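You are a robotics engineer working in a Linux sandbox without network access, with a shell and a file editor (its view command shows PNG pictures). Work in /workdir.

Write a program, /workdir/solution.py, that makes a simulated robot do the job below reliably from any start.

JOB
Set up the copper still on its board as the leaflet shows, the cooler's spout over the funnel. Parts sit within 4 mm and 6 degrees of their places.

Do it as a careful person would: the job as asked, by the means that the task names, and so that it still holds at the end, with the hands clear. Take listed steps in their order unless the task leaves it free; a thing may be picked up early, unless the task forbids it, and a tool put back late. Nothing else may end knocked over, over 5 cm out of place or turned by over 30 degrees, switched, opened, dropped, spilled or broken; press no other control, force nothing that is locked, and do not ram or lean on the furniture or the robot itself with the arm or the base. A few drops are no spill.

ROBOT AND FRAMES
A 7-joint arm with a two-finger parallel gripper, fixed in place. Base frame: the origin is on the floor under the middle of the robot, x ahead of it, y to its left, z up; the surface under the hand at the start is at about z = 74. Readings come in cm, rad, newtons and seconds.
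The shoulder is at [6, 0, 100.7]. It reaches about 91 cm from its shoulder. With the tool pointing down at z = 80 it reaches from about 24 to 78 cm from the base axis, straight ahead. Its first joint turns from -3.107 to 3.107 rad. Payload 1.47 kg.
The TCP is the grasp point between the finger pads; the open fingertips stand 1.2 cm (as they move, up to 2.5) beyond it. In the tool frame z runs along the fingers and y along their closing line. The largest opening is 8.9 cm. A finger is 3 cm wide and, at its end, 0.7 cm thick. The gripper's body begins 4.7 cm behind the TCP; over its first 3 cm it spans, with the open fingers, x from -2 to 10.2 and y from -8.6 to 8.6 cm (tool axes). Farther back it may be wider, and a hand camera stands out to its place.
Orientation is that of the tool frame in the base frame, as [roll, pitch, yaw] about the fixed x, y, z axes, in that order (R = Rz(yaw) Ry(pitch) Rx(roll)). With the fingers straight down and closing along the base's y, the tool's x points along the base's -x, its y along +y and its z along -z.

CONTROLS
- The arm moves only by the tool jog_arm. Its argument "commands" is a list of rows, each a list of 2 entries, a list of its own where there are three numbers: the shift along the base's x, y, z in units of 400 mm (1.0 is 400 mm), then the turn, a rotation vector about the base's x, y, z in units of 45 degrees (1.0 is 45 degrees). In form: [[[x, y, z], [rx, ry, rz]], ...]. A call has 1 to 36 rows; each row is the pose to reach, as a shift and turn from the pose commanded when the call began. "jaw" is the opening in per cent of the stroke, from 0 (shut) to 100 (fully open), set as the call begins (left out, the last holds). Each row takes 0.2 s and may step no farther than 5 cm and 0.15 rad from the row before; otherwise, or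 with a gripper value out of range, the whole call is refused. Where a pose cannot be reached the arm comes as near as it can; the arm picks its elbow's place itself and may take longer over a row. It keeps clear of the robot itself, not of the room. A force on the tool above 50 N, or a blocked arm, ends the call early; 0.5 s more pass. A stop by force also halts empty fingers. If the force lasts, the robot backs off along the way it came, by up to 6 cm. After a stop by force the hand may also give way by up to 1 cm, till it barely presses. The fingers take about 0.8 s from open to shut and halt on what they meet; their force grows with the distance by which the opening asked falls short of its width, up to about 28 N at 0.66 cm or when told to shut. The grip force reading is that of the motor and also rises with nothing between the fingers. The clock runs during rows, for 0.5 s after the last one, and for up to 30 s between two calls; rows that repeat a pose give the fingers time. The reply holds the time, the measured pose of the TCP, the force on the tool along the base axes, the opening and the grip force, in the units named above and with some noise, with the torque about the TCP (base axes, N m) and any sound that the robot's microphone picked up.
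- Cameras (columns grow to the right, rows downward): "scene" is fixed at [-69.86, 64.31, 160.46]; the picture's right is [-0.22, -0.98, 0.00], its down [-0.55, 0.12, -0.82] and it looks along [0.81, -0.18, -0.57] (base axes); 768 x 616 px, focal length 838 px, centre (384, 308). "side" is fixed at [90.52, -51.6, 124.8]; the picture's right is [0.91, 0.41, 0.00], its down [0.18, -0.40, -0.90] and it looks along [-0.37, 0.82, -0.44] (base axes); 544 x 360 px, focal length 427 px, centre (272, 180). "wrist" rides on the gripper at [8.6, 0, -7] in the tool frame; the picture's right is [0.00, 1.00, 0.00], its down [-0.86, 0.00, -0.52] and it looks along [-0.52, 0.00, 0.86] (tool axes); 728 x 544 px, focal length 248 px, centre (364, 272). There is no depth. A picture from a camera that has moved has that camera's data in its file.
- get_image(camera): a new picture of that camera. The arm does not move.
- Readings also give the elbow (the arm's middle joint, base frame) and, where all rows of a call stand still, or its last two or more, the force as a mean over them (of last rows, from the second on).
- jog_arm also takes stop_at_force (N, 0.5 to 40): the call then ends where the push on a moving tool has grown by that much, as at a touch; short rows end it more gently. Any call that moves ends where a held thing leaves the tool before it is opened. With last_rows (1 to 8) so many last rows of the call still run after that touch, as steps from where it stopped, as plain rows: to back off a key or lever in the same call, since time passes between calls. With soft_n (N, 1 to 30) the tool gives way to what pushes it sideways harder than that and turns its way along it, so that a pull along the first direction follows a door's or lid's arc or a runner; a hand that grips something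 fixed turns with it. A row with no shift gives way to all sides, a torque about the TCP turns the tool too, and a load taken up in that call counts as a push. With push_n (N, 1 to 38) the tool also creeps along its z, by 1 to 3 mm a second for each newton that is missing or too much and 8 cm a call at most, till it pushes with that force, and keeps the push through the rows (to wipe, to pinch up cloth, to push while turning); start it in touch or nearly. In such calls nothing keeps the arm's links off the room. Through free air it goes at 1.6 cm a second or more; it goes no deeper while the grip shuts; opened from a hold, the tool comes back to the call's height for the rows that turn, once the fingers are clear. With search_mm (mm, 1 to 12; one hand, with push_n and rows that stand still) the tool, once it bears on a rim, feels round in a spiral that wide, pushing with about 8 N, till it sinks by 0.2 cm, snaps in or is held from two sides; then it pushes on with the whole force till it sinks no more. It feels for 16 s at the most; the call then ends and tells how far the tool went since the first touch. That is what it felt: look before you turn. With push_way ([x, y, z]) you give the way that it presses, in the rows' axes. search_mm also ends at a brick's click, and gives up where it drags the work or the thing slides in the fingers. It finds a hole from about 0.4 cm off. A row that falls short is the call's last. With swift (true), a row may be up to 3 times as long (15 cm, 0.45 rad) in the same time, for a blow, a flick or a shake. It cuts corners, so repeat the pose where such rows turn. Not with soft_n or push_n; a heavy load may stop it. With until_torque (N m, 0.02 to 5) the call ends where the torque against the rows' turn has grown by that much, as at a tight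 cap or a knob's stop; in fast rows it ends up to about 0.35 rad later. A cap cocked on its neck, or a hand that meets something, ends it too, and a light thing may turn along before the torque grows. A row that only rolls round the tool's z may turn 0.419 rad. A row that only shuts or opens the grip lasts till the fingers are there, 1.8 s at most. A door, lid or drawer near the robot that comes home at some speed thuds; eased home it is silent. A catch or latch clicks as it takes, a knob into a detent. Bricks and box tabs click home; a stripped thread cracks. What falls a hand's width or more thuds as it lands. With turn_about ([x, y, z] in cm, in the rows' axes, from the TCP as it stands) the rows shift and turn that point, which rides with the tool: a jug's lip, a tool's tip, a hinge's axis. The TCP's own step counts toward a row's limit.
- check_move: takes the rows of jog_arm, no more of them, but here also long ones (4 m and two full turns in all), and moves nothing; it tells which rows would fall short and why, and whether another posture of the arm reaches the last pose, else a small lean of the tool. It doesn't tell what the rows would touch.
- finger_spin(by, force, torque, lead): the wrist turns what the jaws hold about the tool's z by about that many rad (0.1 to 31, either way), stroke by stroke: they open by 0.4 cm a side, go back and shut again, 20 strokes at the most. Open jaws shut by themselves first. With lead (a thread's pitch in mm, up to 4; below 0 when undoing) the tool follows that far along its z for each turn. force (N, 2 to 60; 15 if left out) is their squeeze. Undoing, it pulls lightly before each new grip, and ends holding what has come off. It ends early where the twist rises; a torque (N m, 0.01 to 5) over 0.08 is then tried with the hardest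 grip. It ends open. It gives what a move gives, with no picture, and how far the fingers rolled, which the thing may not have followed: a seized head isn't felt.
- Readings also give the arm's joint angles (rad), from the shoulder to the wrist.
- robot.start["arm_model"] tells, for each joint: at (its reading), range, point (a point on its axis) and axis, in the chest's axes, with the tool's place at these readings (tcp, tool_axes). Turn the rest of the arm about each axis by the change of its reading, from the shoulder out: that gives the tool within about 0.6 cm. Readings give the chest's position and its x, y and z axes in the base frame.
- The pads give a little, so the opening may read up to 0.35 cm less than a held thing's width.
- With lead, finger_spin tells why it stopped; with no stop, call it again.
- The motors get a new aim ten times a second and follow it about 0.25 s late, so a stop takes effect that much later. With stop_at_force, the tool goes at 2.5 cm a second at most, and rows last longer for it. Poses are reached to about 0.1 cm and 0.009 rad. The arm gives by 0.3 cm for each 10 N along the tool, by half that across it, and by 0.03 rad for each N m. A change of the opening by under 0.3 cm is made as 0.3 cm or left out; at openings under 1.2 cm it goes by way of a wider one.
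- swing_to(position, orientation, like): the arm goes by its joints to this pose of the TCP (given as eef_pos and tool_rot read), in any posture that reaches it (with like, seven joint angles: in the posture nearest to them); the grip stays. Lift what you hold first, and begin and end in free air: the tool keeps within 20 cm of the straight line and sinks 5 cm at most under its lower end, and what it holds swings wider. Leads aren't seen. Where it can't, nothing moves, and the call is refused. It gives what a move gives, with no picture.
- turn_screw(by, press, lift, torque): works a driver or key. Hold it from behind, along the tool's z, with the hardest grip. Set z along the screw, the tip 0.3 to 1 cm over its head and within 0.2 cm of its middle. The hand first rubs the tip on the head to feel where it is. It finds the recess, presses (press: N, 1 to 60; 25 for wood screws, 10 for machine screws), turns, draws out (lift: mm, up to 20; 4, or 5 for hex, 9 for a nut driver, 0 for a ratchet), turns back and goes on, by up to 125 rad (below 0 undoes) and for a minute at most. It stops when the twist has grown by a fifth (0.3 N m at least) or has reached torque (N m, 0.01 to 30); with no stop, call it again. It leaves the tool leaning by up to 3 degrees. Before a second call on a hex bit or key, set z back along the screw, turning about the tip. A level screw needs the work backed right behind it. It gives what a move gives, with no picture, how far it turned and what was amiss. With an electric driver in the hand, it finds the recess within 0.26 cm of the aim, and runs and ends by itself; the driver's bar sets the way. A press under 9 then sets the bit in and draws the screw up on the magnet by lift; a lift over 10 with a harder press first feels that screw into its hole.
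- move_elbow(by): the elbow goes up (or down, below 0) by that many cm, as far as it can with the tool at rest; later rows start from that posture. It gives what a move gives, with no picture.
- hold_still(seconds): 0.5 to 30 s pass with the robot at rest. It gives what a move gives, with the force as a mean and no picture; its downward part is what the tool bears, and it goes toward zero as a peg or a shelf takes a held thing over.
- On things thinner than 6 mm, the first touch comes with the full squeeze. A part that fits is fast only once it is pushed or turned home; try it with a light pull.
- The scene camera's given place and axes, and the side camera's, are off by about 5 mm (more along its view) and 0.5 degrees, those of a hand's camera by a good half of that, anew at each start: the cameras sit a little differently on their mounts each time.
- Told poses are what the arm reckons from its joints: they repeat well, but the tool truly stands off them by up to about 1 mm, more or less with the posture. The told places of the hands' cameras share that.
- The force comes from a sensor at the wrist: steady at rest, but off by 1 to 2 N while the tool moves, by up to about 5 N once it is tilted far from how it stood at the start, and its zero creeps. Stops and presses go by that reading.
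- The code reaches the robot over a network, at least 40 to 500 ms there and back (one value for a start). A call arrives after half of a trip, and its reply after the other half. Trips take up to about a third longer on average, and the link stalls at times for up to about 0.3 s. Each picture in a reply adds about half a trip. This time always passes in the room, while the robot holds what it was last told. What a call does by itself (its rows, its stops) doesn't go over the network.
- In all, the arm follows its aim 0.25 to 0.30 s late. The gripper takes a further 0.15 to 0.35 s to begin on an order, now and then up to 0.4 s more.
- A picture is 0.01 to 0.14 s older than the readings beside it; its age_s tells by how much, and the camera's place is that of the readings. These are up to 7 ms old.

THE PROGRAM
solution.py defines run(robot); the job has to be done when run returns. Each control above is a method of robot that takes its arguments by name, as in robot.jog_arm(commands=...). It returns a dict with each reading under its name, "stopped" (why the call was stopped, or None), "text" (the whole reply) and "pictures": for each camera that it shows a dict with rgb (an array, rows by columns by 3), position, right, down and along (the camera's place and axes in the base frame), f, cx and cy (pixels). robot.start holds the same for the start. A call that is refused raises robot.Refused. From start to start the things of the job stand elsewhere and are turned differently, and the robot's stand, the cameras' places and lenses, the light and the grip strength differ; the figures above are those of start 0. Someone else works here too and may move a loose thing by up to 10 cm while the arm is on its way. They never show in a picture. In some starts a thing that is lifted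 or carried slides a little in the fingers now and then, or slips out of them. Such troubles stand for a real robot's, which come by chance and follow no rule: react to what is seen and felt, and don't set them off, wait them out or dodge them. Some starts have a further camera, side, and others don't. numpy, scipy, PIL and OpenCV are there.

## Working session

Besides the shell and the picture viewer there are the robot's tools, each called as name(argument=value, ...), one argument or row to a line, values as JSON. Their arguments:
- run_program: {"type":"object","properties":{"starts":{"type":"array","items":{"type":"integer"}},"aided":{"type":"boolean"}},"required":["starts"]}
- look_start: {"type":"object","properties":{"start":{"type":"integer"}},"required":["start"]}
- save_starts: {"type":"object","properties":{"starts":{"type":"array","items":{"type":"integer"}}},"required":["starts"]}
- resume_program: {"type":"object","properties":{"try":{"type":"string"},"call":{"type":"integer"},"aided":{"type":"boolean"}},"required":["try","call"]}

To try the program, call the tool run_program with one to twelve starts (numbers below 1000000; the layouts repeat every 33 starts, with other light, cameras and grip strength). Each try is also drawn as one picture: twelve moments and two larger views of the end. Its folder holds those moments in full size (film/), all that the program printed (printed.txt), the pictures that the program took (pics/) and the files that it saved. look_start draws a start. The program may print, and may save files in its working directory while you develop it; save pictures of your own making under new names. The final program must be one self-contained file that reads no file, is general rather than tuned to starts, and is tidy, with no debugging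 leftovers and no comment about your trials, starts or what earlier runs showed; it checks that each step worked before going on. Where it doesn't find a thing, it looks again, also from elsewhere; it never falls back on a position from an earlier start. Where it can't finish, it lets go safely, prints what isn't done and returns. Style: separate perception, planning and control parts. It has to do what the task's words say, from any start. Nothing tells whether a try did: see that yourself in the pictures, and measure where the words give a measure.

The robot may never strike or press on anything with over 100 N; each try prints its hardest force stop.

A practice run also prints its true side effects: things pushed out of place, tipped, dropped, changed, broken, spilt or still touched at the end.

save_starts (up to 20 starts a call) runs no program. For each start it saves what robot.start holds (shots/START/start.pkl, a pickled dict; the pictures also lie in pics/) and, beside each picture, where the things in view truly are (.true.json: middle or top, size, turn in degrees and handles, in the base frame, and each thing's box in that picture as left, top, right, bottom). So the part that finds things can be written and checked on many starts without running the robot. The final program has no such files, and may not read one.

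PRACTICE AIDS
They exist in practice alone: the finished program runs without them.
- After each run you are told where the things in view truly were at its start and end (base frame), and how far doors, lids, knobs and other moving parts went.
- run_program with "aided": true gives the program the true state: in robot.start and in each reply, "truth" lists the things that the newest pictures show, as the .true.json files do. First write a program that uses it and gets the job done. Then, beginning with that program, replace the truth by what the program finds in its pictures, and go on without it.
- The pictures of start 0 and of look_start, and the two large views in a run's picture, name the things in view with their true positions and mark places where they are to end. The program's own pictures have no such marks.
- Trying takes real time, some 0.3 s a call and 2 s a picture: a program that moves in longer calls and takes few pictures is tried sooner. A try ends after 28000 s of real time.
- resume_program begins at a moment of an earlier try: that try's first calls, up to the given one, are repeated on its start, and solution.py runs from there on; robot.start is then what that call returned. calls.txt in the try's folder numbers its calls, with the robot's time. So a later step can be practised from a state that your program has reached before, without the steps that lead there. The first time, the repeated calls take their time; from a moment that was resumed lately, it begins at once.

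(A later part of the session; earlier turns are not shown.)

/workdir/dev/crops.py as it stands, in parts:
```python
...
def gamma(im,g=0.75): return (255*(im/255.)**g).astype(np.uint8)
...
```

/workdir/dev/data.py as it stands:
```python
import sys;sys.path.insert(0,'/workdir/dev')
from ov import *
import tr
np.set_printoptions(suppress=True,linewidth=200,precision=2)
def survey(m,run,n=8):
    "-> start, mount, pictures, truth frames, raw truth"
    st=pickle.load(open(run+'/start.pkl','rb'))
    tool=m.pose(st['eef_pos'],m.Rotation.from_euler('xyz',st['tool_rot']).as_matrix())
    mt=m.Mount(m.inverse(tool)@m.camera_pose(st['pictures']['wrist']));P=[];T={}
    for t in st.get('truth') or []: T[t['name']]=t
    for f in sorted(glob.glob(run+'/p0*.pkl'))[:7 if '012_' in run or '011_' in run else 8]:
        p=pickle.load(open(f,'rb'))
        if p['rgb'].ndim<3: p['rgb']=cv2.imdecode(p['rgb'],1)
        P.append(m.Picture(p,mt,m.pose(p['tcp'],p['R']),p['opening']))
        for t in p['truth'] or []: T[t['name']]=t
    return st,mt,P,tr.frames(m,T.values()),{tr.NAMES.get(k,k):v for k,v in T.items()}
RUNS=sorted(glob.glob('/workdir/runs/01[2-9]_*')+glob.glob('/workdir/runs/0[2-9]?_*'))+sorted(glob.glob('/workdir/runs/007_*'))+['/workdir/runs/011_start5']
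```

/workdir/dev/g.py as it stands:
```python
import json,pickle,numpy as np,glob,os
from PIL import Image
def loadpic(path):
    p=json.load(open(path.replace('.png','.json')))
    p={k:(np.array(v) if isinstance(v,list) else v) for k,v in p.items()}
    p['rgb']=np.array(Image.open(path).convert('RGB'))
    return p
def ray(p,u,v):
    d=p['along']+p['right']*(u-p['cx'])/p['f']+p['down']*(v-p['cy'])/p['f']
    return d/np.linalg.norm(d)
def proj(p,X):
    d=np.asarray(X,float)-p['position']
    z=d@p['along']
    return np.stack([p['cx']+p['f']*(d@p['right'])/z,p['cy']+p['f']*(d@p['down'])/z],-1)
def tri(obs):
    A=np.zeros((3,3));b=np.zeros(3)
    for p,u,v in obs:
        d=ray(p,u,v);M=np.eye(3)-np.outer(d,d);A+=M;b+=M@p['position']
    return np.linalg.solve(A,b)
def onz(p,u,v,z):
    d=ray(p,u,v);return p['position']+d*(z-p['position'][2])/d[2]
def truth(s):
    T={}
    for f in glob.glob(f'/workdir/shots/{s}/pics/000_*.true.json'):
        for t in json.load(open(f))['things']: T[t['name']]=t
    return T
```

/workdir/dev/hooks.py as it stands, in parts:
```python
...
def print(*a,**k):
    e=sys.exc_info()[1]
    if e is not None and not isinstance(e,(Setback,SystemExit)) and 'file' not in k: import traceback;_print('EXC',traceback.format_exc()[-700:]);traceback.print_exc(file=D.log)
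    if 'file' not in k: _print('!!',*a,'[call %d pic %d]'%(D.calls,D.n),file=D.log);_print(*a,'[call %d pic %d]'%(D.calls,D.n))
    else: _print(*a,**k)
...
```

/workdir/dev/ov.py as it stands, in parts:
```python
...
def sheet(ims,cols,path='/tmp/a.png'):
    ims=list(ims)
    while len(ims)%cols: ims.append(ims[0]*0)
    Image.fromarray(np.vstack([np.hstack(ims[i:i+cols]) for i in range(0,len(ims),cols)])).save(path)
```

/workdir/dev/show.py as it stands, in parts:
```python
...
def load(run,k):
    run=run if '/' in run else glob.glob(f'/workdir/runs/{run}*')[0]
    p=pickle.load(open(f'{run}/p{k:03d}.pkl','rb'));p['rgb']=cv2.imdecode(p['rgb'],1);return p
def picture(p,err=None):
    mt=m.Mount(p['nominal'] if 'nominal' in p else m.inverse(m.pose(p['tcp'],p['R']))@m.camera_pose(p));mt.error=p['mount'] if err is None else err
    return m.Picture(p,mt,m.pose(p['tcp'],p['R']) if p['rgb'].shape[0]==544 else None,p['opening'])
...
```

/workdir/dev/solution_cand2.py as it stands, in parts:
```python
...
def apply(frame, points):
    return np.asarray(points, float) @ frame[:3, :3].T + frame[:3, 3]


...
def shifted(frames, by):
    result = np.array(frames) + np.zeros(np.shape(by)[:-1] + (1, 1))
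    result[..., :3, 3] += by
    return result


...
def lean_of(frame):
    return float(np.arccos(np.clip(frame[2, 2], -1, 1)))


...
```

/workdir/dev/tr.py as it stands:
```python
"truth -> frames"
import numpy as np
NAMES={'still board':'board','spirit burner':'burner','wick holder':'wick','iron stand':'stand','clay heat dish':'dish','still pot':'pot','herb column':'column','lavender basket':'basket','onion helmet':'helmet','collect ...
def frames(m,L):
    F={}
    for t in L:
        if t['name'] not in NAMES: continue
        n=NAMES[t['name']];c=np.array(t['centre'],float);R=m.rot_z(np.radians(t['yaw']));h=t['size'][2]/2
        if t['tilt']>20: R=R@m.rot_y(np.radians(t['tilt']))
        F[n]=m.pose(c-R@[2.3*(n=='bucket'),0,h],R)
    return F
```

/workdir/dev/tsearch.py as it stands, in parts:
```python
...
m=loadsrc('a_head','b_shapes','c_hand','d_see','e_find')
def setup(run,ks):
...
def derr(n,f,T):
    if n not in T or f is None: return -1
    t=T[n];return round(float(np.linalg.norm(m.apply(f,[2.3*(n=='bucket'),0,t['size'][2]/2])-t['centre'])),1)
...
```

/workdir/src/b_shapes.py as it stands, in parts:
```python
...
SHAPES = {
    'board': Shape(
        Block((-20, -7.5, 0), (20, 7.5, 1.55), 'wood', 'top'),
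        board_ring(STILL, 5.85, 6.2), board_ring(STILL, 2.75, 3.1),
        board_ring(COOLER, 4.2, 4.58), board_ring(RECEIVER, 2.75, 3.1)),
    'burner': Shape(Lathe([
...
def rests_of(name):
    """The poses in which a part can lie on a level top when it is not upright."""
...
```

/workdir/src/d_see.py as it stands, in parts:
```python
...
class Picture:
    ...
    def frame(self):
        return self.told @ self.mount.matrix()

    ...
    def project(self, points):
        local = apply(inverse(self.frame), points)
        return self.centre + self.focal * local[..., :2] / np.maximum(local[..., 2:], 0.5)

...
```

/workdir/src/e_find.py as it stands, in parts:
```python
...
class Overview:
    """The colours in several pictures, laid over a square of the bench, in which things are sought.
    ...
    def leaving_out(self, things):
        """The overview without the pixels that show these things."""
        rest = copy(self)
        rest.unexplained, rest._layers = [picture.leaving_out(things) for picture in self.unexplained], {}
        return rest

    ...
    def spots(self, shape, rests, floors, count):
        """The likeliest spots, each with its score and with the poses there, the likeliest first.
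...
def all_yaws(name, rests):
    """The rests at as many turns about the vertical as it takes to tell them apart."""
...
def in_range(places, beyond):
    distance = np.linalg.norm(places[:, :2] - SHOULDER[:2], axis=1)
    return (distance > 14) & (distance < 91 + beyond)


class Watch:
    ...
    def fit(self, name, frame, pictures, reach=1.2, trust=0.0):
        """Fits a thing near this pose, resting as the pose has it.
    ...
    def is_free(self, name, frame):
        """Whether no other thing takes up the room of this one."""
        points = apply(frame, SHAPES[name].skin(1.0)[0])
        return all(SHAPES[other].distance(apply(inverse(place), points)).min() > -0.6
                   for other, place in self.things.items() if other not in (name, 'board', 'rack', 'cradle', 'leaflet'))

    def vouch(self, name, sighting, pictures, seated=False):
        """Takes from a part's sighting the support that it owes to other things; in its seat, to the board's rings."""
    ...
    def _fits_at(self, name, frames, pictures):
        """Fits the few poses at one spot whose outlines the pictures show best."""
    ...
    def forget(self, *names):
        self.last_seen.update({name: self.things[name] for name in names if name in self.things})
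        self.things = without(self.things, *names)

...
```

```bash
cd /workdir && cat dev/tsearch.py dev/raw.py dev/hooks.py dev/cfg.py dev/extra.py dev/ed.py; ls runs | tail -30; ls runs/032* | head -30
```

```text
"tsearch.py RUN pics(comma) names(comma) x,y [reach]: replay a search"
from data import *
import time
from show import load
m=loadsrc('a_head','b_shapes','c_hand','d_see','e_find')
def setup(run,ks):
    ps=[load(run,k) for k in ks];p=ps[-1]
    w=m.Watch(np.eye(4),pickle.load(open(glob.glob(f'/workdir/runs/{run}*')[0]+'/start.pkl','rb'))['pictures']['wrist']);w.mount.nominal=p['nominal'];w.mount.error=p['mount']
    w.things=dict(p['things']);w.certainty=dict.fromkeys(w.things,1.);w.bench=p['bench'];w.field=p['field']
    P=[m.Picture(q,w.mount,m.pose(q['tcp'],q['R']),q['opening']) for q in ps]
    T={}
    for q in ps:
        for t in q['truth'] or []: T[tr.NAMES.get(t['name'],t['name'])]=t
    w.placed={s.part for s in m.STEPS if m.misfit(s,w.things)<1.5}
    return w,P,T
def derr(n,f,T):
    if n not in T or f is None: return -1
    t=T[n];return round(float(np.linalg.norm(m.apply(f,[2.3*(n=='bucket'),0,t['size'][2]/2])-t['centre'])),1)
def wrap(T):
    for fn in ('seek','at_seat'):
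        def mk(f,fn):
            def g(w,n,*a):
                t=time.time();r=f(w,n,*a)
                print('  ',fn,n,(len(a[1]),a[2]) if fn=='seek' else '','sc %.2f sup %.2f n %d'%(r.score,r.support,r.count),'err',derr(n,r.frame,T),'' if r.frame is None else ('lean %.0f/%s'%(np.degrees(m.lean_of(r.frame)),T.get(n,{}).get('tilt')),r.frame[:3,3].round(1)),'%.0fs'%(time.time()-t));return r
            return g
        setattr(m.Watch,fn,mk(getattr(m.Watch,fn),fn))
if __name__=='__main__':
    w,P,T=setup(sys.argv[1],list(map(int,sys.argv[2].split(','))));names=sys.argv[3].split(',');wrap(T)
    mid=np.r_[list(map(float,sys.argv[4].split(','))),74]
    print('gone',w.gone(P,w.things),[(n,T[n]['centre'],T[n]['tilt']) for n in names if n in T])
    w.find(names,P,mid,float(sys.argv[5]) if len(sys.argv)>5 else 26,4)
    print({n:(round(w.certainty[n],2),derr(n,w.things[n],T)) for n in names if n in w.things})
"raw.py RUN x,y,z,half pic pic ... : crops round a point from a clean run's pics"
import sys,json,glob;sys.path.insert(0,'/workdir/dev')
from ov import *
R=glob.glob('/workdir/runs/%s*'%sys.argv[1])[0];*c,half=map(float,sys.argv[2].split(','));ims=[];N=320
for k in sys.argv[3:]:
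    j=json.load(open(f'{R}/pics/{int(k):03d}_wrist.json'));im=cv2.imread(f'{R}/pics/{int(k):03d}_wrist.png')[...,::-1]
    d=np.array(c)-j['position'];z=d@j['along'];u=j['cx']+j['f']*(d@j['right'])/z;v=j['cy']+j['f']*(d@j['down'])/z;s=N/2/(half*j['f']/z)
    o=gamma(cv2.warpAffine(np.ascontiguousarray(im),np.array([[s,0,N/2-s*u],[0,s,N/2-s*v]]),(N,N),flags=cv2.INTER_CUBIC),.7).copy();cv2.putText(o,k,(4,N-6),0,.5,(255,255,0));ims.append(o)
sheet(ims,min(4,len(ims)))


# ---- dev hooks ----
import sys,os,pickle,time
sys.path.insert(0,'/workdir/dev')
import tr as _tr
np.set_printoptions(suppress=True,linewidth=200,precision=2)
class _M: pass
_m=_M();_m.rot_z,_m.rot_y,_m.pose=rot_z,rot_y,pose
D=_M();D.truth={};D.raw={};D.n=0;D.calls=0;D.t0=time.time();D.job=None;D.log=open('log.txt','w',buffering=1);D.depth=0
def _p(*a): print(*a,file=D.log)
_print=print
def print(*a,**k):
    e=sys.exc_info()[1]
    if e is not None and not isinstance(e,(Setback,SystemExit)) and 'file' not in k: import traceback;_print('EXC',traceback.format_exc()[-700:]);traceback.print_exc(file=D.log)
    if 'file' not in k: _print('!!',*a,'[call %d pic %d]'%(D.calls,D.n),file=D.log);_print(*a,'[call %d pic %d]'%(D.calls,D.n))
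    else: _print(*a,**k)
def _truth(L):
    if L:
        D.truth.update(_tr.frames(_m,L));D.raw.update({_tr.NAMES.get(t['name'],t['name']):t for t in L})
def _err(name,frame):
    if name not in D.raw or frame is None: return ''
    t=D.raw[name];c=apply(frame,[2.3*(name=='bucket'),0,t['size'][2]/2])
    return 'err %s lean %.1f/%s'%(c-t['centre'],np.degrees(lean_of(frame)),t['tilt'])+(' dyaw %.1f'%np.degrees(wrap(yaw_of(frame)-np.radians(t['yaw']),np.pi/2 if name=='stand' else 2*np.pi)) if has_yaw(name) else '')
class _Robot:
    def __init__(s,r): s.r=r;s.start=r.start;s.Refused=r.Refused;_truth(r.start.get('truth'));pickle.dump(r.start,open('start.pkl','wb'))
    def __getattr__(s,k):
        f=getattr(s.r,k)
        def g(**kw):
            D.calls+=1
            o=f(**kw);_truth(o.get('truth'))
            if k=='get_image':
                a=D.job.arm;p=dict(o['pictures'][kw['camera']]);p.update(nominal=D.job.watch.mount.nominal,tcp=a.tool[:3,3],R=a.tool[:3,:3],q=a.joints,opening=a.opening,truth=o.get('truth'),things=dict(D.job.watch.things),mount=D.job.watch.mount.error.copy(),call=D.calls,bench=D.job.watch.bench,field=D.job.watch.field,transfer=None if D.job.mover.transfer is None else (D.job.mover.transfer.step.part,D.job.mover.grasp))
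                p['rgb']=cv2.imencode('.png',p['rgb'])[1]
                pickle.dump(p,open('p%03d.pkl'%D.n,'wb'));_p(' [pic %d call %d %ds]'%(D.n,D.calls,time.time()-D.t0));D.n+=1
            elif o['stopped'] or k!='jog_arm' or 'short' in o['text'] or 'jaw' in kw or 'stop_at_force' in kw or 'heard' in o['text'] or 'sound' in o['text']:
                _p('  call',D.calls,k,{a:round(b,1) for a,b in kw.items() if a in('jaw','stop_at_force')},'->',np.array(o['eef_pos']),'F',np.array(o['force']),'open',o['opening'],o['grasp_force'],(o['stopped'] or '')[:60],*(['q',np.array(o['joint angles'])] if 'stop_at_force' not in kw else []),*[l for l in o['text'].split('\n') if 'sound' in l or 'heard' in l or 'short' in l])
            return o
        return g
def _wrapfit(name):
    f=getattr(Watch,name)
    def g(s,what,*a,**k):
        n=getattr(what,'part',what);before=s.things.get(n);t=time.time();r=f(s,what,*a,**k)
        if name=='in_hand': before=s.things[n]
        if name=='at_seat': before=a[0]
        if r is None or (name=='check' and r.score>.5): return r
        mv='' if before is None or r.frame is None else 'moved %s %.1fdeg'%(r.frame[:3,3]-before[:3,3],np.degrees(separation(r.frame,before)[1]))
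        _p('  %s %s sc %.2f sup %.2f n %d'%(name,n,r.score,r.support,r.count),mv,_err(n,r.frame),*(('at',r.frame[:3,3],'%.0fs'%(time.time()-t)) if name=='_sight' and r.frame is not None else ()));return r
    setattr(Watch,name,g)
for _n in('follow','in_hand','settle','at_seat','check','_sight'): _wrapfit(_n)
_fa=Watch.find_all
def _fa2(s,*a):
    _fa(s,*a);_p('mount',s.mount.error[:3],np.degrees(s.mount.error[3:]),'missing',s.missing)
Watch.find_all=_fa2
_mv=Mover.move
def _mv2(s,r):
    st=r.step;_p('== %s%s call %d %ds'%(st.part,' ASIDE' if st.spot is not None else '',D.calls,time.time()-D.t0),'tilt %.0f'%np.degrees(np.arccos(-r.grasp[2,2])),to_polar(r.pick),to_polar(r.place),'q3 %.1f'%s.arm.joints[2])
    if st.spot is not None: print('aside',st.part)
    _mv(s,r)
Mover.move=_mv2
_fd=Mover._feel_down
def _fd2(s,pl):
    r=_fd(s,pl);_p('  touch short %.2f'%r,(s.arm.tool-pl)[:3,3])
    if r>=SEATED: print('jam',s.transfer.step.part,'%.2f'%r)
    return r
Mover._feel_down=_fd2
_cp=Lookout.check_placed
def _cp2(s,step,seat):
    _cp(s,step,seat);n=step.part
    _p('  PLACED',n,'misfit %.2f'%misfit(step,s.watch.things),apply(inverse(s.watch.things['board']),s.watch.things[n][:3,3])-step.place,*(('TRUE',apply(inverse(D.truth['board']),D.truth[n][:3,3])-step.place,D.raw[n]['tilt']) if n in D.truth and 'board' in D.truth else ()))
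    if misfit(step,s.watch.things)>1: print('misfit',n,'%.2f'%misfit(step,s.watch.things))
Lookout.check_placed=_cp2
def run(robot):
    D.job=Job(_Robot(robot));D.job.run();print('real %ds'%(time.time()-D.t0))
QUICK=2
MOST_SETBACKS=9
DROPS=['wick:seat column:any coil:early','burner:any basket:any coil:seat','stand:early helmet:any thermometer:any','funnel:any bucket:early','pot:early pedestal:any coil:any','wick:any basket:seat pipe:early','burner:seat helmet:seat thermometer:seat','column:seat funnel:seat coil:any','stand:any pedestal:early thermometer:early','basket:early bucket:any','helmet:early pedestal:seat pipe:any','dish:early funnel:early coil:early']
# STOP_AFTER / DROPS (start-independent list of (part, height)) test hooks
_ns=Job._next_step
if 'STOP_AFTER' in globals():
    Job._next_step=lambda j:(lambda s:s if s and STEPS.index(s)<=STEPS.index(STEP_OF[STOP_AFTER]) else None)(_ns(j));Job._inspect=lambda j:None
if 'DROPS' in globals():
    _dl=Mover._deliver;_rng=np.random.default_rng();_todo=None
    def _dl2(s):
        global _todo
        if _todo is None: _todo=dict(x.split(':') for x in DROPS[int(os.getcwd().split('start')[-1])%len(DROPS)].split())
        tr=s.transfer;n=tr.step.part
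        if n in _todo and tr.step.spot is None:
            mode=_todo.pop(n);a=s.arm
            way=plan_route(s.others,a.tool,shifted(tr.place,tr.step.rise*UP),a.joints,a.opening,load_points(n,tr.grasp))
            T=[leg.at(x) for leg in way[0] for x in eased(leg.count(3.2,.11))]
            k=len(T) if mode=='seat' else min(int(_rng.integers(4,10 if mode=='early' else max(5,len(T)-3))),len(T)-3)
            if mode=='seat': a.jog(T);a.set_opening(min(a.opening+1.2,8.8))
            else: a.jog(T[:k-2]);a.jog(T[k-2:k+2],min(a.opening+1.2,8.8))
            a.set_opening(0);a.reading=dict(a.reading)
            print('DROP',n,mode,'from',(T[min(k,len(T)-1)]@inverse(tr.grasp))[:3,3]);raise Setback('test drop '+n)
        _dl(s)
    Mover._deliver=_dl2
if 'QUICK' in globals():
    _pl=Job._plan
    def _pl2(j,planner,step):
        t=time.time();r=_pl(j,planner,step)
        if time.time()-t>15: _p('  planned %ds'%(time.time()-t))
        if r is None and planner is plan_next:
            j.fails=getattr(j,'fails',0)+1
            if j.fails>=QUICK or time.time()-t>60: print('NO PLAN',step.part,j.watch.things[step.part][:3,3],np.degrees(lean_of(j.watch.things[step.part])));j.lookout.photo();raise SystemExit
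        return r
    Job._plan=_pl2
    _jr=Job.run
    def _jr2(j):
        try: _jr(j)
        except SystemExit: pass
    Job.run=_jr2
if 'TOPPLE' in globals():
    _dl3=Mover._deliver;_done=[]
    def _dl4(s):
        tr=s.transfer;a=s.arm;w=s.watch
        if tr.step.part=='pipe' and not _done:
            _done.append(1);seat=seat_of(tr.step,w.things);side=-np.sign(seat[:3,1]@(seat[:3,3]-SHOULDER))*TOPPLE;rng=np.random.default_rng()
            for spot in free_spots('pipe',w.things,w.bench,a.tool[:3,3],True):
                for yaw in rng.uniform(0,7,8):
                    g=spot@pose([0,0,.5])@pose(rotation=rot_z(yaw))@laid('pipe',rot_x(side*.35)@rot_y(-.29));T=shifted(g@tr.grasp,4*UP)
                    way=plan_route(s.others,a.tool,T,a.joints,a.opening,load_points('pipe',tr.grasp)) if abs(to_polar(T)[3])<2.5 else None
                    if way:
                        a.glide(way[0],3.2,.11);a.move_to(g@tr.grasp);a.set_opening(5);a.move_to(backed_off(a.tool,7));a.set_opening(0);raise Setback('test topple')
        _dl3(s)
    Mover._deliver=_dl4
import re
def sub(f,a,b,n=1):
    p='/workdir/src/'+f+'.py';s=open(p).read()
    assert s.count(a)>=1,(f,a[:60])
    assert n==0 or s.count(a)==n,(f,a[:60],s.count(a))
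    open(p,'w').write(s.replace(a,b))
def cut(f,a,b,new=''):
    "replace from the start of a up to (not incl.) b"
    p='/workdir/src/'+f+'.py';s=open(p).read();i=s.index(a);j=s.index(b,i) if b else len(s)
    open(p,'w').write(s[:i]+new+s[j:]);return s[i:j]
030_start351
030_start352
030_start358
030_start359
030_start361
030_start369
031_start1012
031_start1013
031_start1014
031_start1015
031_start1016
031_start1017
031_start1018
031_start1019
031_start1020
031_start1021
031_start1022
031_start1023
032_start408
032_start409
032_start410
032_start411
032_start412
032_start413
032_start414
032_start415
032_start416
032_start417
032_start418
032_start419
runs/032_start408:
log.txt
p000.pkl
p001.pkl
p002.pkl
p003.pkl
p004.pkl
p005.pkl
p006.pkl
p007.pkl
p008.pkl
p009.pkl
p010.pkl
p011.pkl
p012.pkl
p013.pkl
p014.pkl
p015.pkl
p016.pkl
p017.pkl
p018.pkl
p019.pkl
p020.pkl
p021.pkl
p022.pkl
p023.pkl
p024.pkl
p025.pkl
p026.pkl
p027.pkl
```

```bash
cd /workdir/dev && sed -i 's/w.placed={s.part for s in m.STEPS if m.misfit(s,w.things)<1.5}/w.placed={s.part for s in m.STEPS if m.misfit(s,w.things)<1.5};w.brought=set(w.placed)/' tsearch.py && echo "    import resource;print('peak MB',resource.getrusage(0).ru_maxrss//1024)" >> tsearch.py && tail -60 ../runs/032_start417/log.txt | cut -c1-200; time OMP_NUM_THREADS=1 python3 tsearch.py 032_start417 $(seq -s, 28 48) basket 55,-15 66
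```

```text
  call 84 jog_arm {'jaw': 0.0} -> [35.74 -6.08 79.57] F [-0.1  0.2  0.2] open 5.8 19.4  q [-0.23 -0.2   0.03  2.84  0.02  0.5   0.04]
 [pic 25 call 87 1662s]
  in_hand column sc 0.91 sup 0.91 n 204 moved [-0.   -0.02  0.  ] 0.3deg err [-0.05  0.03 -0.03] lean 0.5/0
  settle pot sc 0.91 sup 0.91 n 186 moved [ 0.02  0.01 -0.  ] 0.0deg err [-0.01 -0.02 -0.02] lean 0.0/0
  call 88 jog_arm {'stop_at_force': 3.0} -> [55.35 -0.75 96.58] F [0.1 0.1 0.4] open 5.8 20.0 stopped in row 18: the force on the tool changed by as much 
  touch short 0.04 [ 0.04 -0.04  0.04]
  call 89 jog_arm {'jaw': 92.3} -> [55.36 -0.76 96.58] F [0.  0.  0.2] open 8.23 0.2  q [-0.12  0.07  0.11  1.96 -0.    1.1  -0.1 ]
 [pic 26 call 91 1707s]
  at_seat column sc 0.94 sup 0.89 n 227 moved [ 0.01 -0.    0.  ] 0.0deg err [-0.05  0.04 -0.01] lean 0.0/0
  PLACED column misfit 0.17 [0.06 0.07 0.  ] TRUE [0.06 0.08 0.  ] 0
== basket call 91 1709s tilt 0 [-0.86 29.82 81.    0.08 -0.    0.  ] [-0.02 49.35 99.58  0.11 -0.    0.  ] q3 0.1
  call 92 jog_arm {'jaw': 42.8} -> [ 25.38 -22.63  88.02] F [0.  0.  0.1] open 3.75 0.0  q [-0.59 -0.49 -0.28  2.75 -0.17  0.88  0.06]
 [pic 27 call 93 1725s]
  follow basket sc 1.03 sup 0.84 n 163 moved [0.03 0.03 0.  ] 0.0deg err [ 0.01 -0.03  0.01] lean 0.0/0
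  call 94 jog_arm {'stop_at_force': 4.0} -> [ 25.41 -22.66  80.98] F [ 0.  -0.2 -0.1] open 3.75 0.0 
  call 95 jog_arm {'jaw': 0.0} -> [ 25.41 -22.67  80.99] F [0.  0.  0.1] open 1.36 19.2  q [-0.57 -0.28 -0.33  2.84 -0.16  0.58  0.04]
  call 98 jog_arm {'jaw': 28.8} -> [ 25.53 -22.77 104.87] F [-0.5  0.  -0.5] open 2.55 0.1  q [-0.57 -0.64 -0.21  2.36 -0.13  1.41  0.06] heard: thud
  call 99 jog_arm {'jaw': 0.0} -> [ 25.57 -22.77 104.92] F [-0.2  0.  -0.3] open 0.0 16.4  q [-0.57 -0.64 -0.21  2.35 -0.13  1.41  0.07]
!! DROP basket early from [ 25.47 -22.76  94.92] [call 99 pic 28]
!! Setback: test drop basket. [call 99 pic 28]
 [pic 28 call 102 1788s]
 [pic 29 call 104 1805s]
  call 105 swing_to {} -> [ 26.96 -24.34  97.94] F [-0.1 -0.2  0. ] open 0.0 15.8  q [-0.47 -0.59 -0.54  2.51  0.07  1.16 -1.6 ]
  call 106 swing_to {} -> [ 26.91 -24.33  98.  ] F [-0.1  0.   0. ] open 0.0 16.1  q [-0.74 -0.53 -0.31  2.5   0.22  1.18 -1.74]
  call 107 swing_to {} -> [ 26.95 -24.33  97.96] F [-0.1 -0.2  0. ] open 0.0 16.2  q [-1.01 -0.5  -0.07  2.49  0.34  1.22 -1.85]
 [pic 30 call 109 1849s]
  _sight basket sc 0.37 sup 0.32 n 225  err [ 0.29  0.35 -0.57] lean 117.5/90 at [ 30.99 -23.61  77.32] 111s
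  call 110 swing_to {} -> [ 26.88 -24.28  98.02] F [0.  0.1 0. ] open 0.0 15.8  q [-1.23 -0.59  0.52  2.51 -0.07  1.16  1.6 ]
  call 111 swing_to {} -> [ 26.84 -24.26  98.09] F [-0.3  0.3 -0.1] open 0.0 15.8  q [-0.95 -0.53  0.28  2.51 -0.23  1.18  1.74]
  call 112 swing_to {} -> [ 26.82 -24.27  98.  ] F [-0.3  0.2  0. ] open 0.0 16.3  q [-0.68 -0.51  0.04  2.5  -0.35  1.22  1.85]
 [pic 31 call 114 2017s]
  call 115 swing_to {} -> [ 43.4  -43.04 104.01] F [-0.3  0.3 -0.3] open 0.0 17.0  q [-0.47 -0.05 -0.38  2.1  -0.04  0.54  0.03]
 [pic 32 call 117 2026s]
 [pic 33 call 119 2033s]
 [pic 34 call 121 2041s]
 [pic 35 call 123 2048s]
 [pic 36 call 125 2054s]
 [pic 37 call 127 2062s]
 [pic 38 call 129 2076s]
  _sight basket sc 0.29 sup 0.17 n 271  err [55.9   9.72 -0.79] lean 130.5/90 at [ 88.1  -14.54  77.66] 200s
 [pic 39 call 131 2378s]
 [pic 40 call 133 2388s]
 [pic 41 call 135 2396s]
  call 136 swing_to {} -> [ 36.49 -15.06  95.02] F [-0.4  0.2 -0.1] open 0.0 16.2  q [-0.7  -0.53  0.38  2.6  -0.12  0.95  1.36]
  call 137 swing_to {} -> [ 36.49 -15.01  95.03] F [-0.2  0.1 -0.2] open 0.0 15.8  q [-0.46 -0.5   0.16  2.59 -0.26  0.98  1.48]
 [pic 42 call 139 2407s]
  call 140 swing_to {} -> [39.93 -1.91 94.93] F [ 0.   0.  -0.1] open 0.0 16.0  q [ 0.31 -0.56 -0.49  2.6   0.04  0.95 -1.29]
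  call 141 swing_to {} -> [39.94 -1.93 94.95] F [0. 0. 0.] open 0.0 16.4  q [ 0.05 -0.5  -0.26  2.59  0.2   0.97 -1.43]
  call 142 swing_to {} -> [39.93 -1.93 95.02] F [ 0.   0.  -0.1] open 0.0 16.0  q [-0.23 -0.48  0.    2.58  0.35  1.01 -1.55]
 [pic 43 call 144 2426s]
  call 145 swing_to {} -> [37.33 13.06 95.01] F [-0.1  0.2 -0.2] open 0.0 16.0  q [ 0.4  -0.49  0.15  2.59 -0.26  0.99  1.48]
 [pic 44 call 147 2431s]
 [pic 45 call 149 2437s]
 [pic 46 call 151 2441s]
  call 152 swing_to {} -> [ 67.85   2.74 102.05] F [-0.3  0.1 -0.1] open 0.0 16.2  q [ 0.36  0.15 -0.34  1.9   0.08  0.59 -0.05]
  call 153 swing_to {} -> [ 67.85   2.84 102.04] F [-0.2 -0.1 -0.1] open 0.0 16.4  q [ 0.21  0.15 -0.18  1.9   0.04  0.59 -0.02]
 [pic 47 call 155 2450s]
  call 156 swing_to {} -> [ 58.66 -32.69 102.02] F [-0.5  0.2 -0.2] open 0.0 16.6  q [-0.35  0.15 -0.22  1.9   0.07  0.6  -0.06]
  call 157 swing_to {} -> [ 58.67 -32.69 102.03] F [-0.3  0.1  0. ] open 0.0 16.8  q [-0.49  0.15 -0.07  1.9   0.03  0.59 -0.03]
 [pic 48 call 159 2459s]
gone [] [('basket', [32.5, -22.0, 76.5], 90)]
   seek basket (1, False) sc 0.12 sup 0.25 n 361 err 12.3 ('lean 30/90', array([ 44.9, -15.9,  73.9])) 13s
   seek basket (2, False) sc 0.39 sup 0.22 n 312 err 52.9 ('lean 116/90', array([ 84.4, -15.8,  76.7])) 18s
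   seek basket (1, True) sc 0.11 sup 0.38 n 73 err 35.7 ('lean 1/90', array([61.3, -1. , 75.5])) 7s
   seek basket (2, True) sc 0.31 sup 0.56 n 72 err 34.9 ('lean 90/90', array([63.9, -1.5, 78.7])) 21s
{}
peak MB 837
real	1m6.958s
user	1m4.997s
sys	0m1.942s
```

```bash
cd /workdir/dev && cat show.py | head -40; cat ov.py | head -40
```

```text
"usage: show.py RUN pic[:name[:half]] ...  (name -> zoom + overlay of believed pose)"
import sys;sys.path.insert(0,'/workdir/dev')
from ov import *
import tr
m=loadsrc('a_head','b_shapes','c_hand','d_see','e_find')
def load(run,k):
    run=run if '/' in run else glob.glob(f'/workdir/runs/{run}*')[0]
    p=pickle.load(open(f'{run}/p{k:03d}.pkl','rb'));p['rgb']=cv2.imdecode(p['rgb'],1);return p
def picture(p,err=None):
    mt=m.Mount(p['nominal'] if 'nominal' in p else m.inverse(m.pose(p['tcp'],p['R']))@m.camera_pose(p));mt.error=p['mount'] if err is None else err
    return m.Picture(p,mt,m.pose(p['tcp'],p['R']) if p['rgb'].shape[0]==544 else None,p['opening'])
def zoom(P,name,fr,half=None,N=420,others=()):
    sh=m.SHAPES[name];c=m.apply(fr,sh.middle);uv=P.project(c[None])[0]
    h=(half or sh.size*1.15)*P.focal/((c-P.eye)@P.frame[:3,2]);s=N/2/h
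    A=np.array([[s,0,N/2-s*uv[0]],[0,s,N/2-s*uv[1]]])
    im=gamma(cv2.warpAffine(P.rgb,A,(N,N),flags=cv2.INTER_CUBIC),.7).copy()
    pts,nr=m.visible_edges(P,sh,fr,others);off,st=m.match_edges(P,pts,nr,2)
    for (u,v),o,t in zip(P.project(pts)@A[:,:2].T+A[:,2],off,st): cv2.circle(im,(int(u*16),int(v*16)),17,(0,255,0) if t>.3 and abs(o)<1 else (255,0,255),-1,cv2.LINE_AA,4)
    return im
if __name__=='__main__':
    ims=[]
    for a in sys.argv[2:]:
        a=a.split(':');p=load(sys.argv[1],int(a[0]));P=picture(p)
        if len(a)==1: im=np.zeros((420,420,3),np.uint8);im[:314]=gamma(cv2.resize(P.rgb,(420,314),interpolation=cv2.INTER_AREA),.8)
        else:
            n=a[1].rstrip('!')
            if a[1].endswith('!'): fr=m.shifted(tr.frames(m,p['truth'])[n],[0,0,0])
            else:
                try: fr=load(sys.argv[1],int(a[0])+1)['things'][n]
                except FileNotFoundError: fr=p['things'][n]
            im=zoom(P,n,fr,float(a[2]) if len(a)>2 else None)
        cv2.putText(im,':'.join(a),(4,412),0,.5,(255,255,0));ims.append(im)
    sheet(ims,min(4,len(ims)))
import sys;sys.path.insert(0,'/workdir/dev')
from g import *
from crops import virt,gamma
import cv2
def loadsrc(*names):
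    ns={'__name__':'main'}
    import types
    m=types.ModuleType('main');sys.modules['main']=m
    for n in names: exec(compile(open(f'/workdir/src/{n}.py').read(),n,'exec'),m.__dict__)
    return m
def overlay(m,p,shape,frame,half=None,N=480,c=None):
    c=m.apply(frame,shape.middle) if c is None else c
    q=virt(p,c,half or shape.size*1.05,N);im=gamma(q['rgb'],0.7).copy()
    P,_=shape.outline(m.apply(m.inverse(frame),p['position']),shape.size/22)
    for u,v in proj(q,m.apply(frame,P)): cv2.circle(im,(int(u*16),int(v*16)),14,(0,255,0),-1,cv2.LINE_AA,4)
    return im
def sheet(ims,cols,path='/tmp/a.png'):
    ims=list(ims)
    while len(ims)%cols: ims.append(ims[0]*0)
    Image.fromarray(np.vstack([np.hstack(ims[i:i+cols]) for i in range(0,len(ims),cols)])).save(path)
```

```bash
cd /workdir/dev && cat > rawh.py <<'E'
"rawh.py RUN x,y,z,half pic ... : crops round a point from a hooked run"
from show import *
*c,half=map(float,sys.argv[2].split(','));c=np.array(c);ims=[];N=320
for k in sys.argv[3:]:
    P=picture(load(sys.argv[1],int(k)));u,v=P.project(c[None])[0];z=(c-P.eye)@P.frame[:3,2];s=N/2/(half*P.focal/z)
    o=gamma(cv2.warpAffine(P.rgb,np.array([[s,0,N/2-s*u],[0,s,N/2-s*v]]),(N,N),flags=cv2.INTER_CUBIC),.7).copy();cv2.putText(o,k,(4,N-6),0,.5,(255,255,0));ims.append(o)
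sheet(ims,min(4,len(ims)))
E
python3 rawh.py 032_start417 32,-22,76.5,8 28 29 30 31 32 39 40 41
```

```text
(no output)
```

View /tmp/a.png

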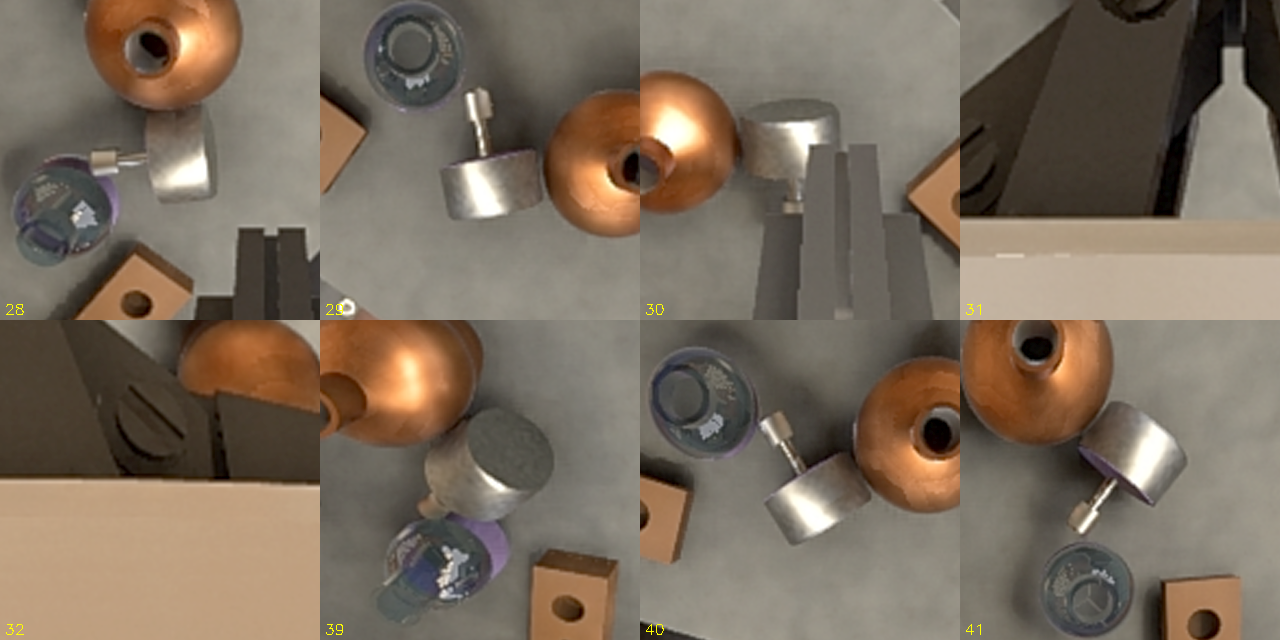

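```bash
cd /workdir/dev && cat > t33.py <<'E'
from tsearch import *
np.set_printoptions(suppress=True,precision=2,linewidth=200)
w,P,T=setup('032_start417',[28,29,30]);name='basket';t=T[name];print(t)
sh=m.SHAPES[name];rests=m.rests_of(name);print([round(np.degrees(m.lean_of(r))) for r in rests])
w.forget(name)
ov=m.Overview(P,np.array([25.5,-22.8,74]),26,0.5,w.field).leaving_out(w.things)
floors=np.zeros(len(ov.places));floors[~m.in_range(ov.places,2)]=np.nan
for sc,fr in ov.spots(sh,m.all_yaws(name,rests),floors,8):
    f=w._fits_at(name,fr,P);b=max(f,key=lambda s:s.score)
    print(round(sc,2),len(fr),m.apply(fr[0],sh.middle),'fit %.2f %.2f'%(b.support,b.colour),derr(name,b.frame,T),round(np.degrees(m.lean_of(b.frame))))
best=[]
for r in m.all_yaws(name,rests):
    f=m.shifted(r,np.array([32.5,-22,74])-m.apply(r,sh.middle)*[1,1,0]);s=w.fit(name,f,P,2.0);best.append((s.score,s))
for _,s in sorted(best,key=lambda x:-x[0])[:4]: print('%.2f %.2f'%(s.support,s.colour),m.apply(s.frame,sh.middle),np.degrees(m.lean_of(s.frame)),w.is_free(name,s.frame),w.vouch(name,s,P).score)
E
OMP_NUM_THREADS=1 python3 t33.py
```

```text
{'name': 'lavender basket', 'centre': [32.5, -22.0, 76.5], 'size': [4.9, 4.9, 6.0], 'yaw': 138.0, 'tilt': 90, 'foot_top_z': [73.0, 79.9]}
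[90, 118]
0.61 20 [ 25.5  -39.8   75.94] fit 0.21 0.19 18.3 114
0.61 20 [ 27.   -34.3   75.94] fit 0.17 0.18 15.0 114
0.6 20 [ 42.5  -39.8   75.94] fit 0.13 0.25 21.8 116
0.6 20 [ 27.   -32.3   75.94] fit 0.17 0.16 12.4 114
0.6 23 [ 45.5  -40.3   75.94] fit 0.18 0.26 24.8 117
0.59 40 [ 44.5  -16.3   75.94] fit 0.42 -0.03 14.8 117
0.59 22 [ 29.   -26.3   75.94] fit 0.22 0.13 2.4 120
0.6 20 [ 28.5  -35.8   75.94] fit 0.18 0.15 14.6 113
0.64 0.16 [ 32.5  -21.89  76.47] 89.6926865523951 True 0.6919561487246527
0.61 0.16 [ 32.51 -21.9   76.47] 89.77924115587658 True 0.6537836513896966
0.57 0.15 [ 32.55 -21.92  76.46] 89.64745316491836 True 0.6127479071423894
0.37 0.13 [ 33.7  -24.21  75.91] 111.78800487319673 False 0.4071289475912285
```

```bash
cd /workdir && grep -H "_sight \(basket\|thermometer\)" runs/*/log.txt | awk '{ if ($0 ~ /\/(6[0-9]|[7-9][0-9]|1[0-9][0-9]) /) print }' | cut -c1-170; grep -l "DROP \(basket\|thermo\)" runs/*/log.txt; du -sh runs; df -h /workdir | tail -1
```

```text
runs/020_start112/log.txt:  _sight thermometer sc 0.51 sup 0.36 n 109  err [ 3.5  10.16 -0.61] lean 64.9/180 at [52.26  0.5  74.35] 24s
runs/020_start112/log.txt:  _sight thermometer sc 0.53 sup 0.43 n 167  err [-2.3   1.39 -0.09] lean 88.2/180 at [44.51 -5.57 75.56] 16s
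runs/020_start112/log.txt:  _sight thermometer sc 0.83 sup 0.76 n 161  err [-0.09  0.05  0.08] lean 180.0/180 at [47.71 -8.35 77.53] 9s
runs/020_start112/log.txt:  _sight thermometer sc 0.84 sup 0.73 n 220  err [-0.07  0.07  0.08] lean 180.0/180 at [47.73 -8.33 77.53] 0s
runs/020_start112/log.txt:  _sight basket sc 0.33 sup 0.26 n 173  err [-15.87  19.21  -2.16] lean 118.6/90 at [ 41.05 -16.49  77.38] 21s
runs/020_start112/log.txt:  _sight basket sc 0.29 sup 0.15 n 188  err [32.44  6.05 -2.16] lean 119.2/90 at [ 86.34 -26.79  77.41] 39s
runs/020_start112/log.txt:  _sight basket sc 0.29 sup 0.15 n 188  err [32.44  6.05 -2.16] lean 119.2/90 at [ 86.34 -26.79  77.41] 40s
runs/020_start113/log.txt:  _sight thermometer sc 0.75 sup 0.63 n 89  err [-0.02 -0.06  0.08] lean 180.0/180 at [43.48 21.94 77.53] 11s
runs/020_start113/log.txt:  _sight thermometer sc 0.90 sup 0.81 n 120  err [-0.05 -0.07  0.08] lean 180.0/180 at [43.45 21.93 77.53] 0s
runs/032_start417/log.txt:  _sight basket sc 0.37 sup 0.32 n 225  err [ 0.29  0.35 -0.57] lean 117.5/90 at [ 30.99 -23.61  77.32] 111s
runs/032_start417/log.txt:  _sight basket sc 0.29 sup 0.17 n 271  err [55.9   9.72 -0.79] lean 130.5/90 at [ 88.1  -14.54  77.66] 200s
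runs/020_start112/log.txt
runs/020_start113/log.txt
runs/032_start409/log.txt
runs/032_start413/log.txt
runs/032_start417/log.txt
6.4G	runs
/dev/vda        252G  8.3G   73G  11% /
```

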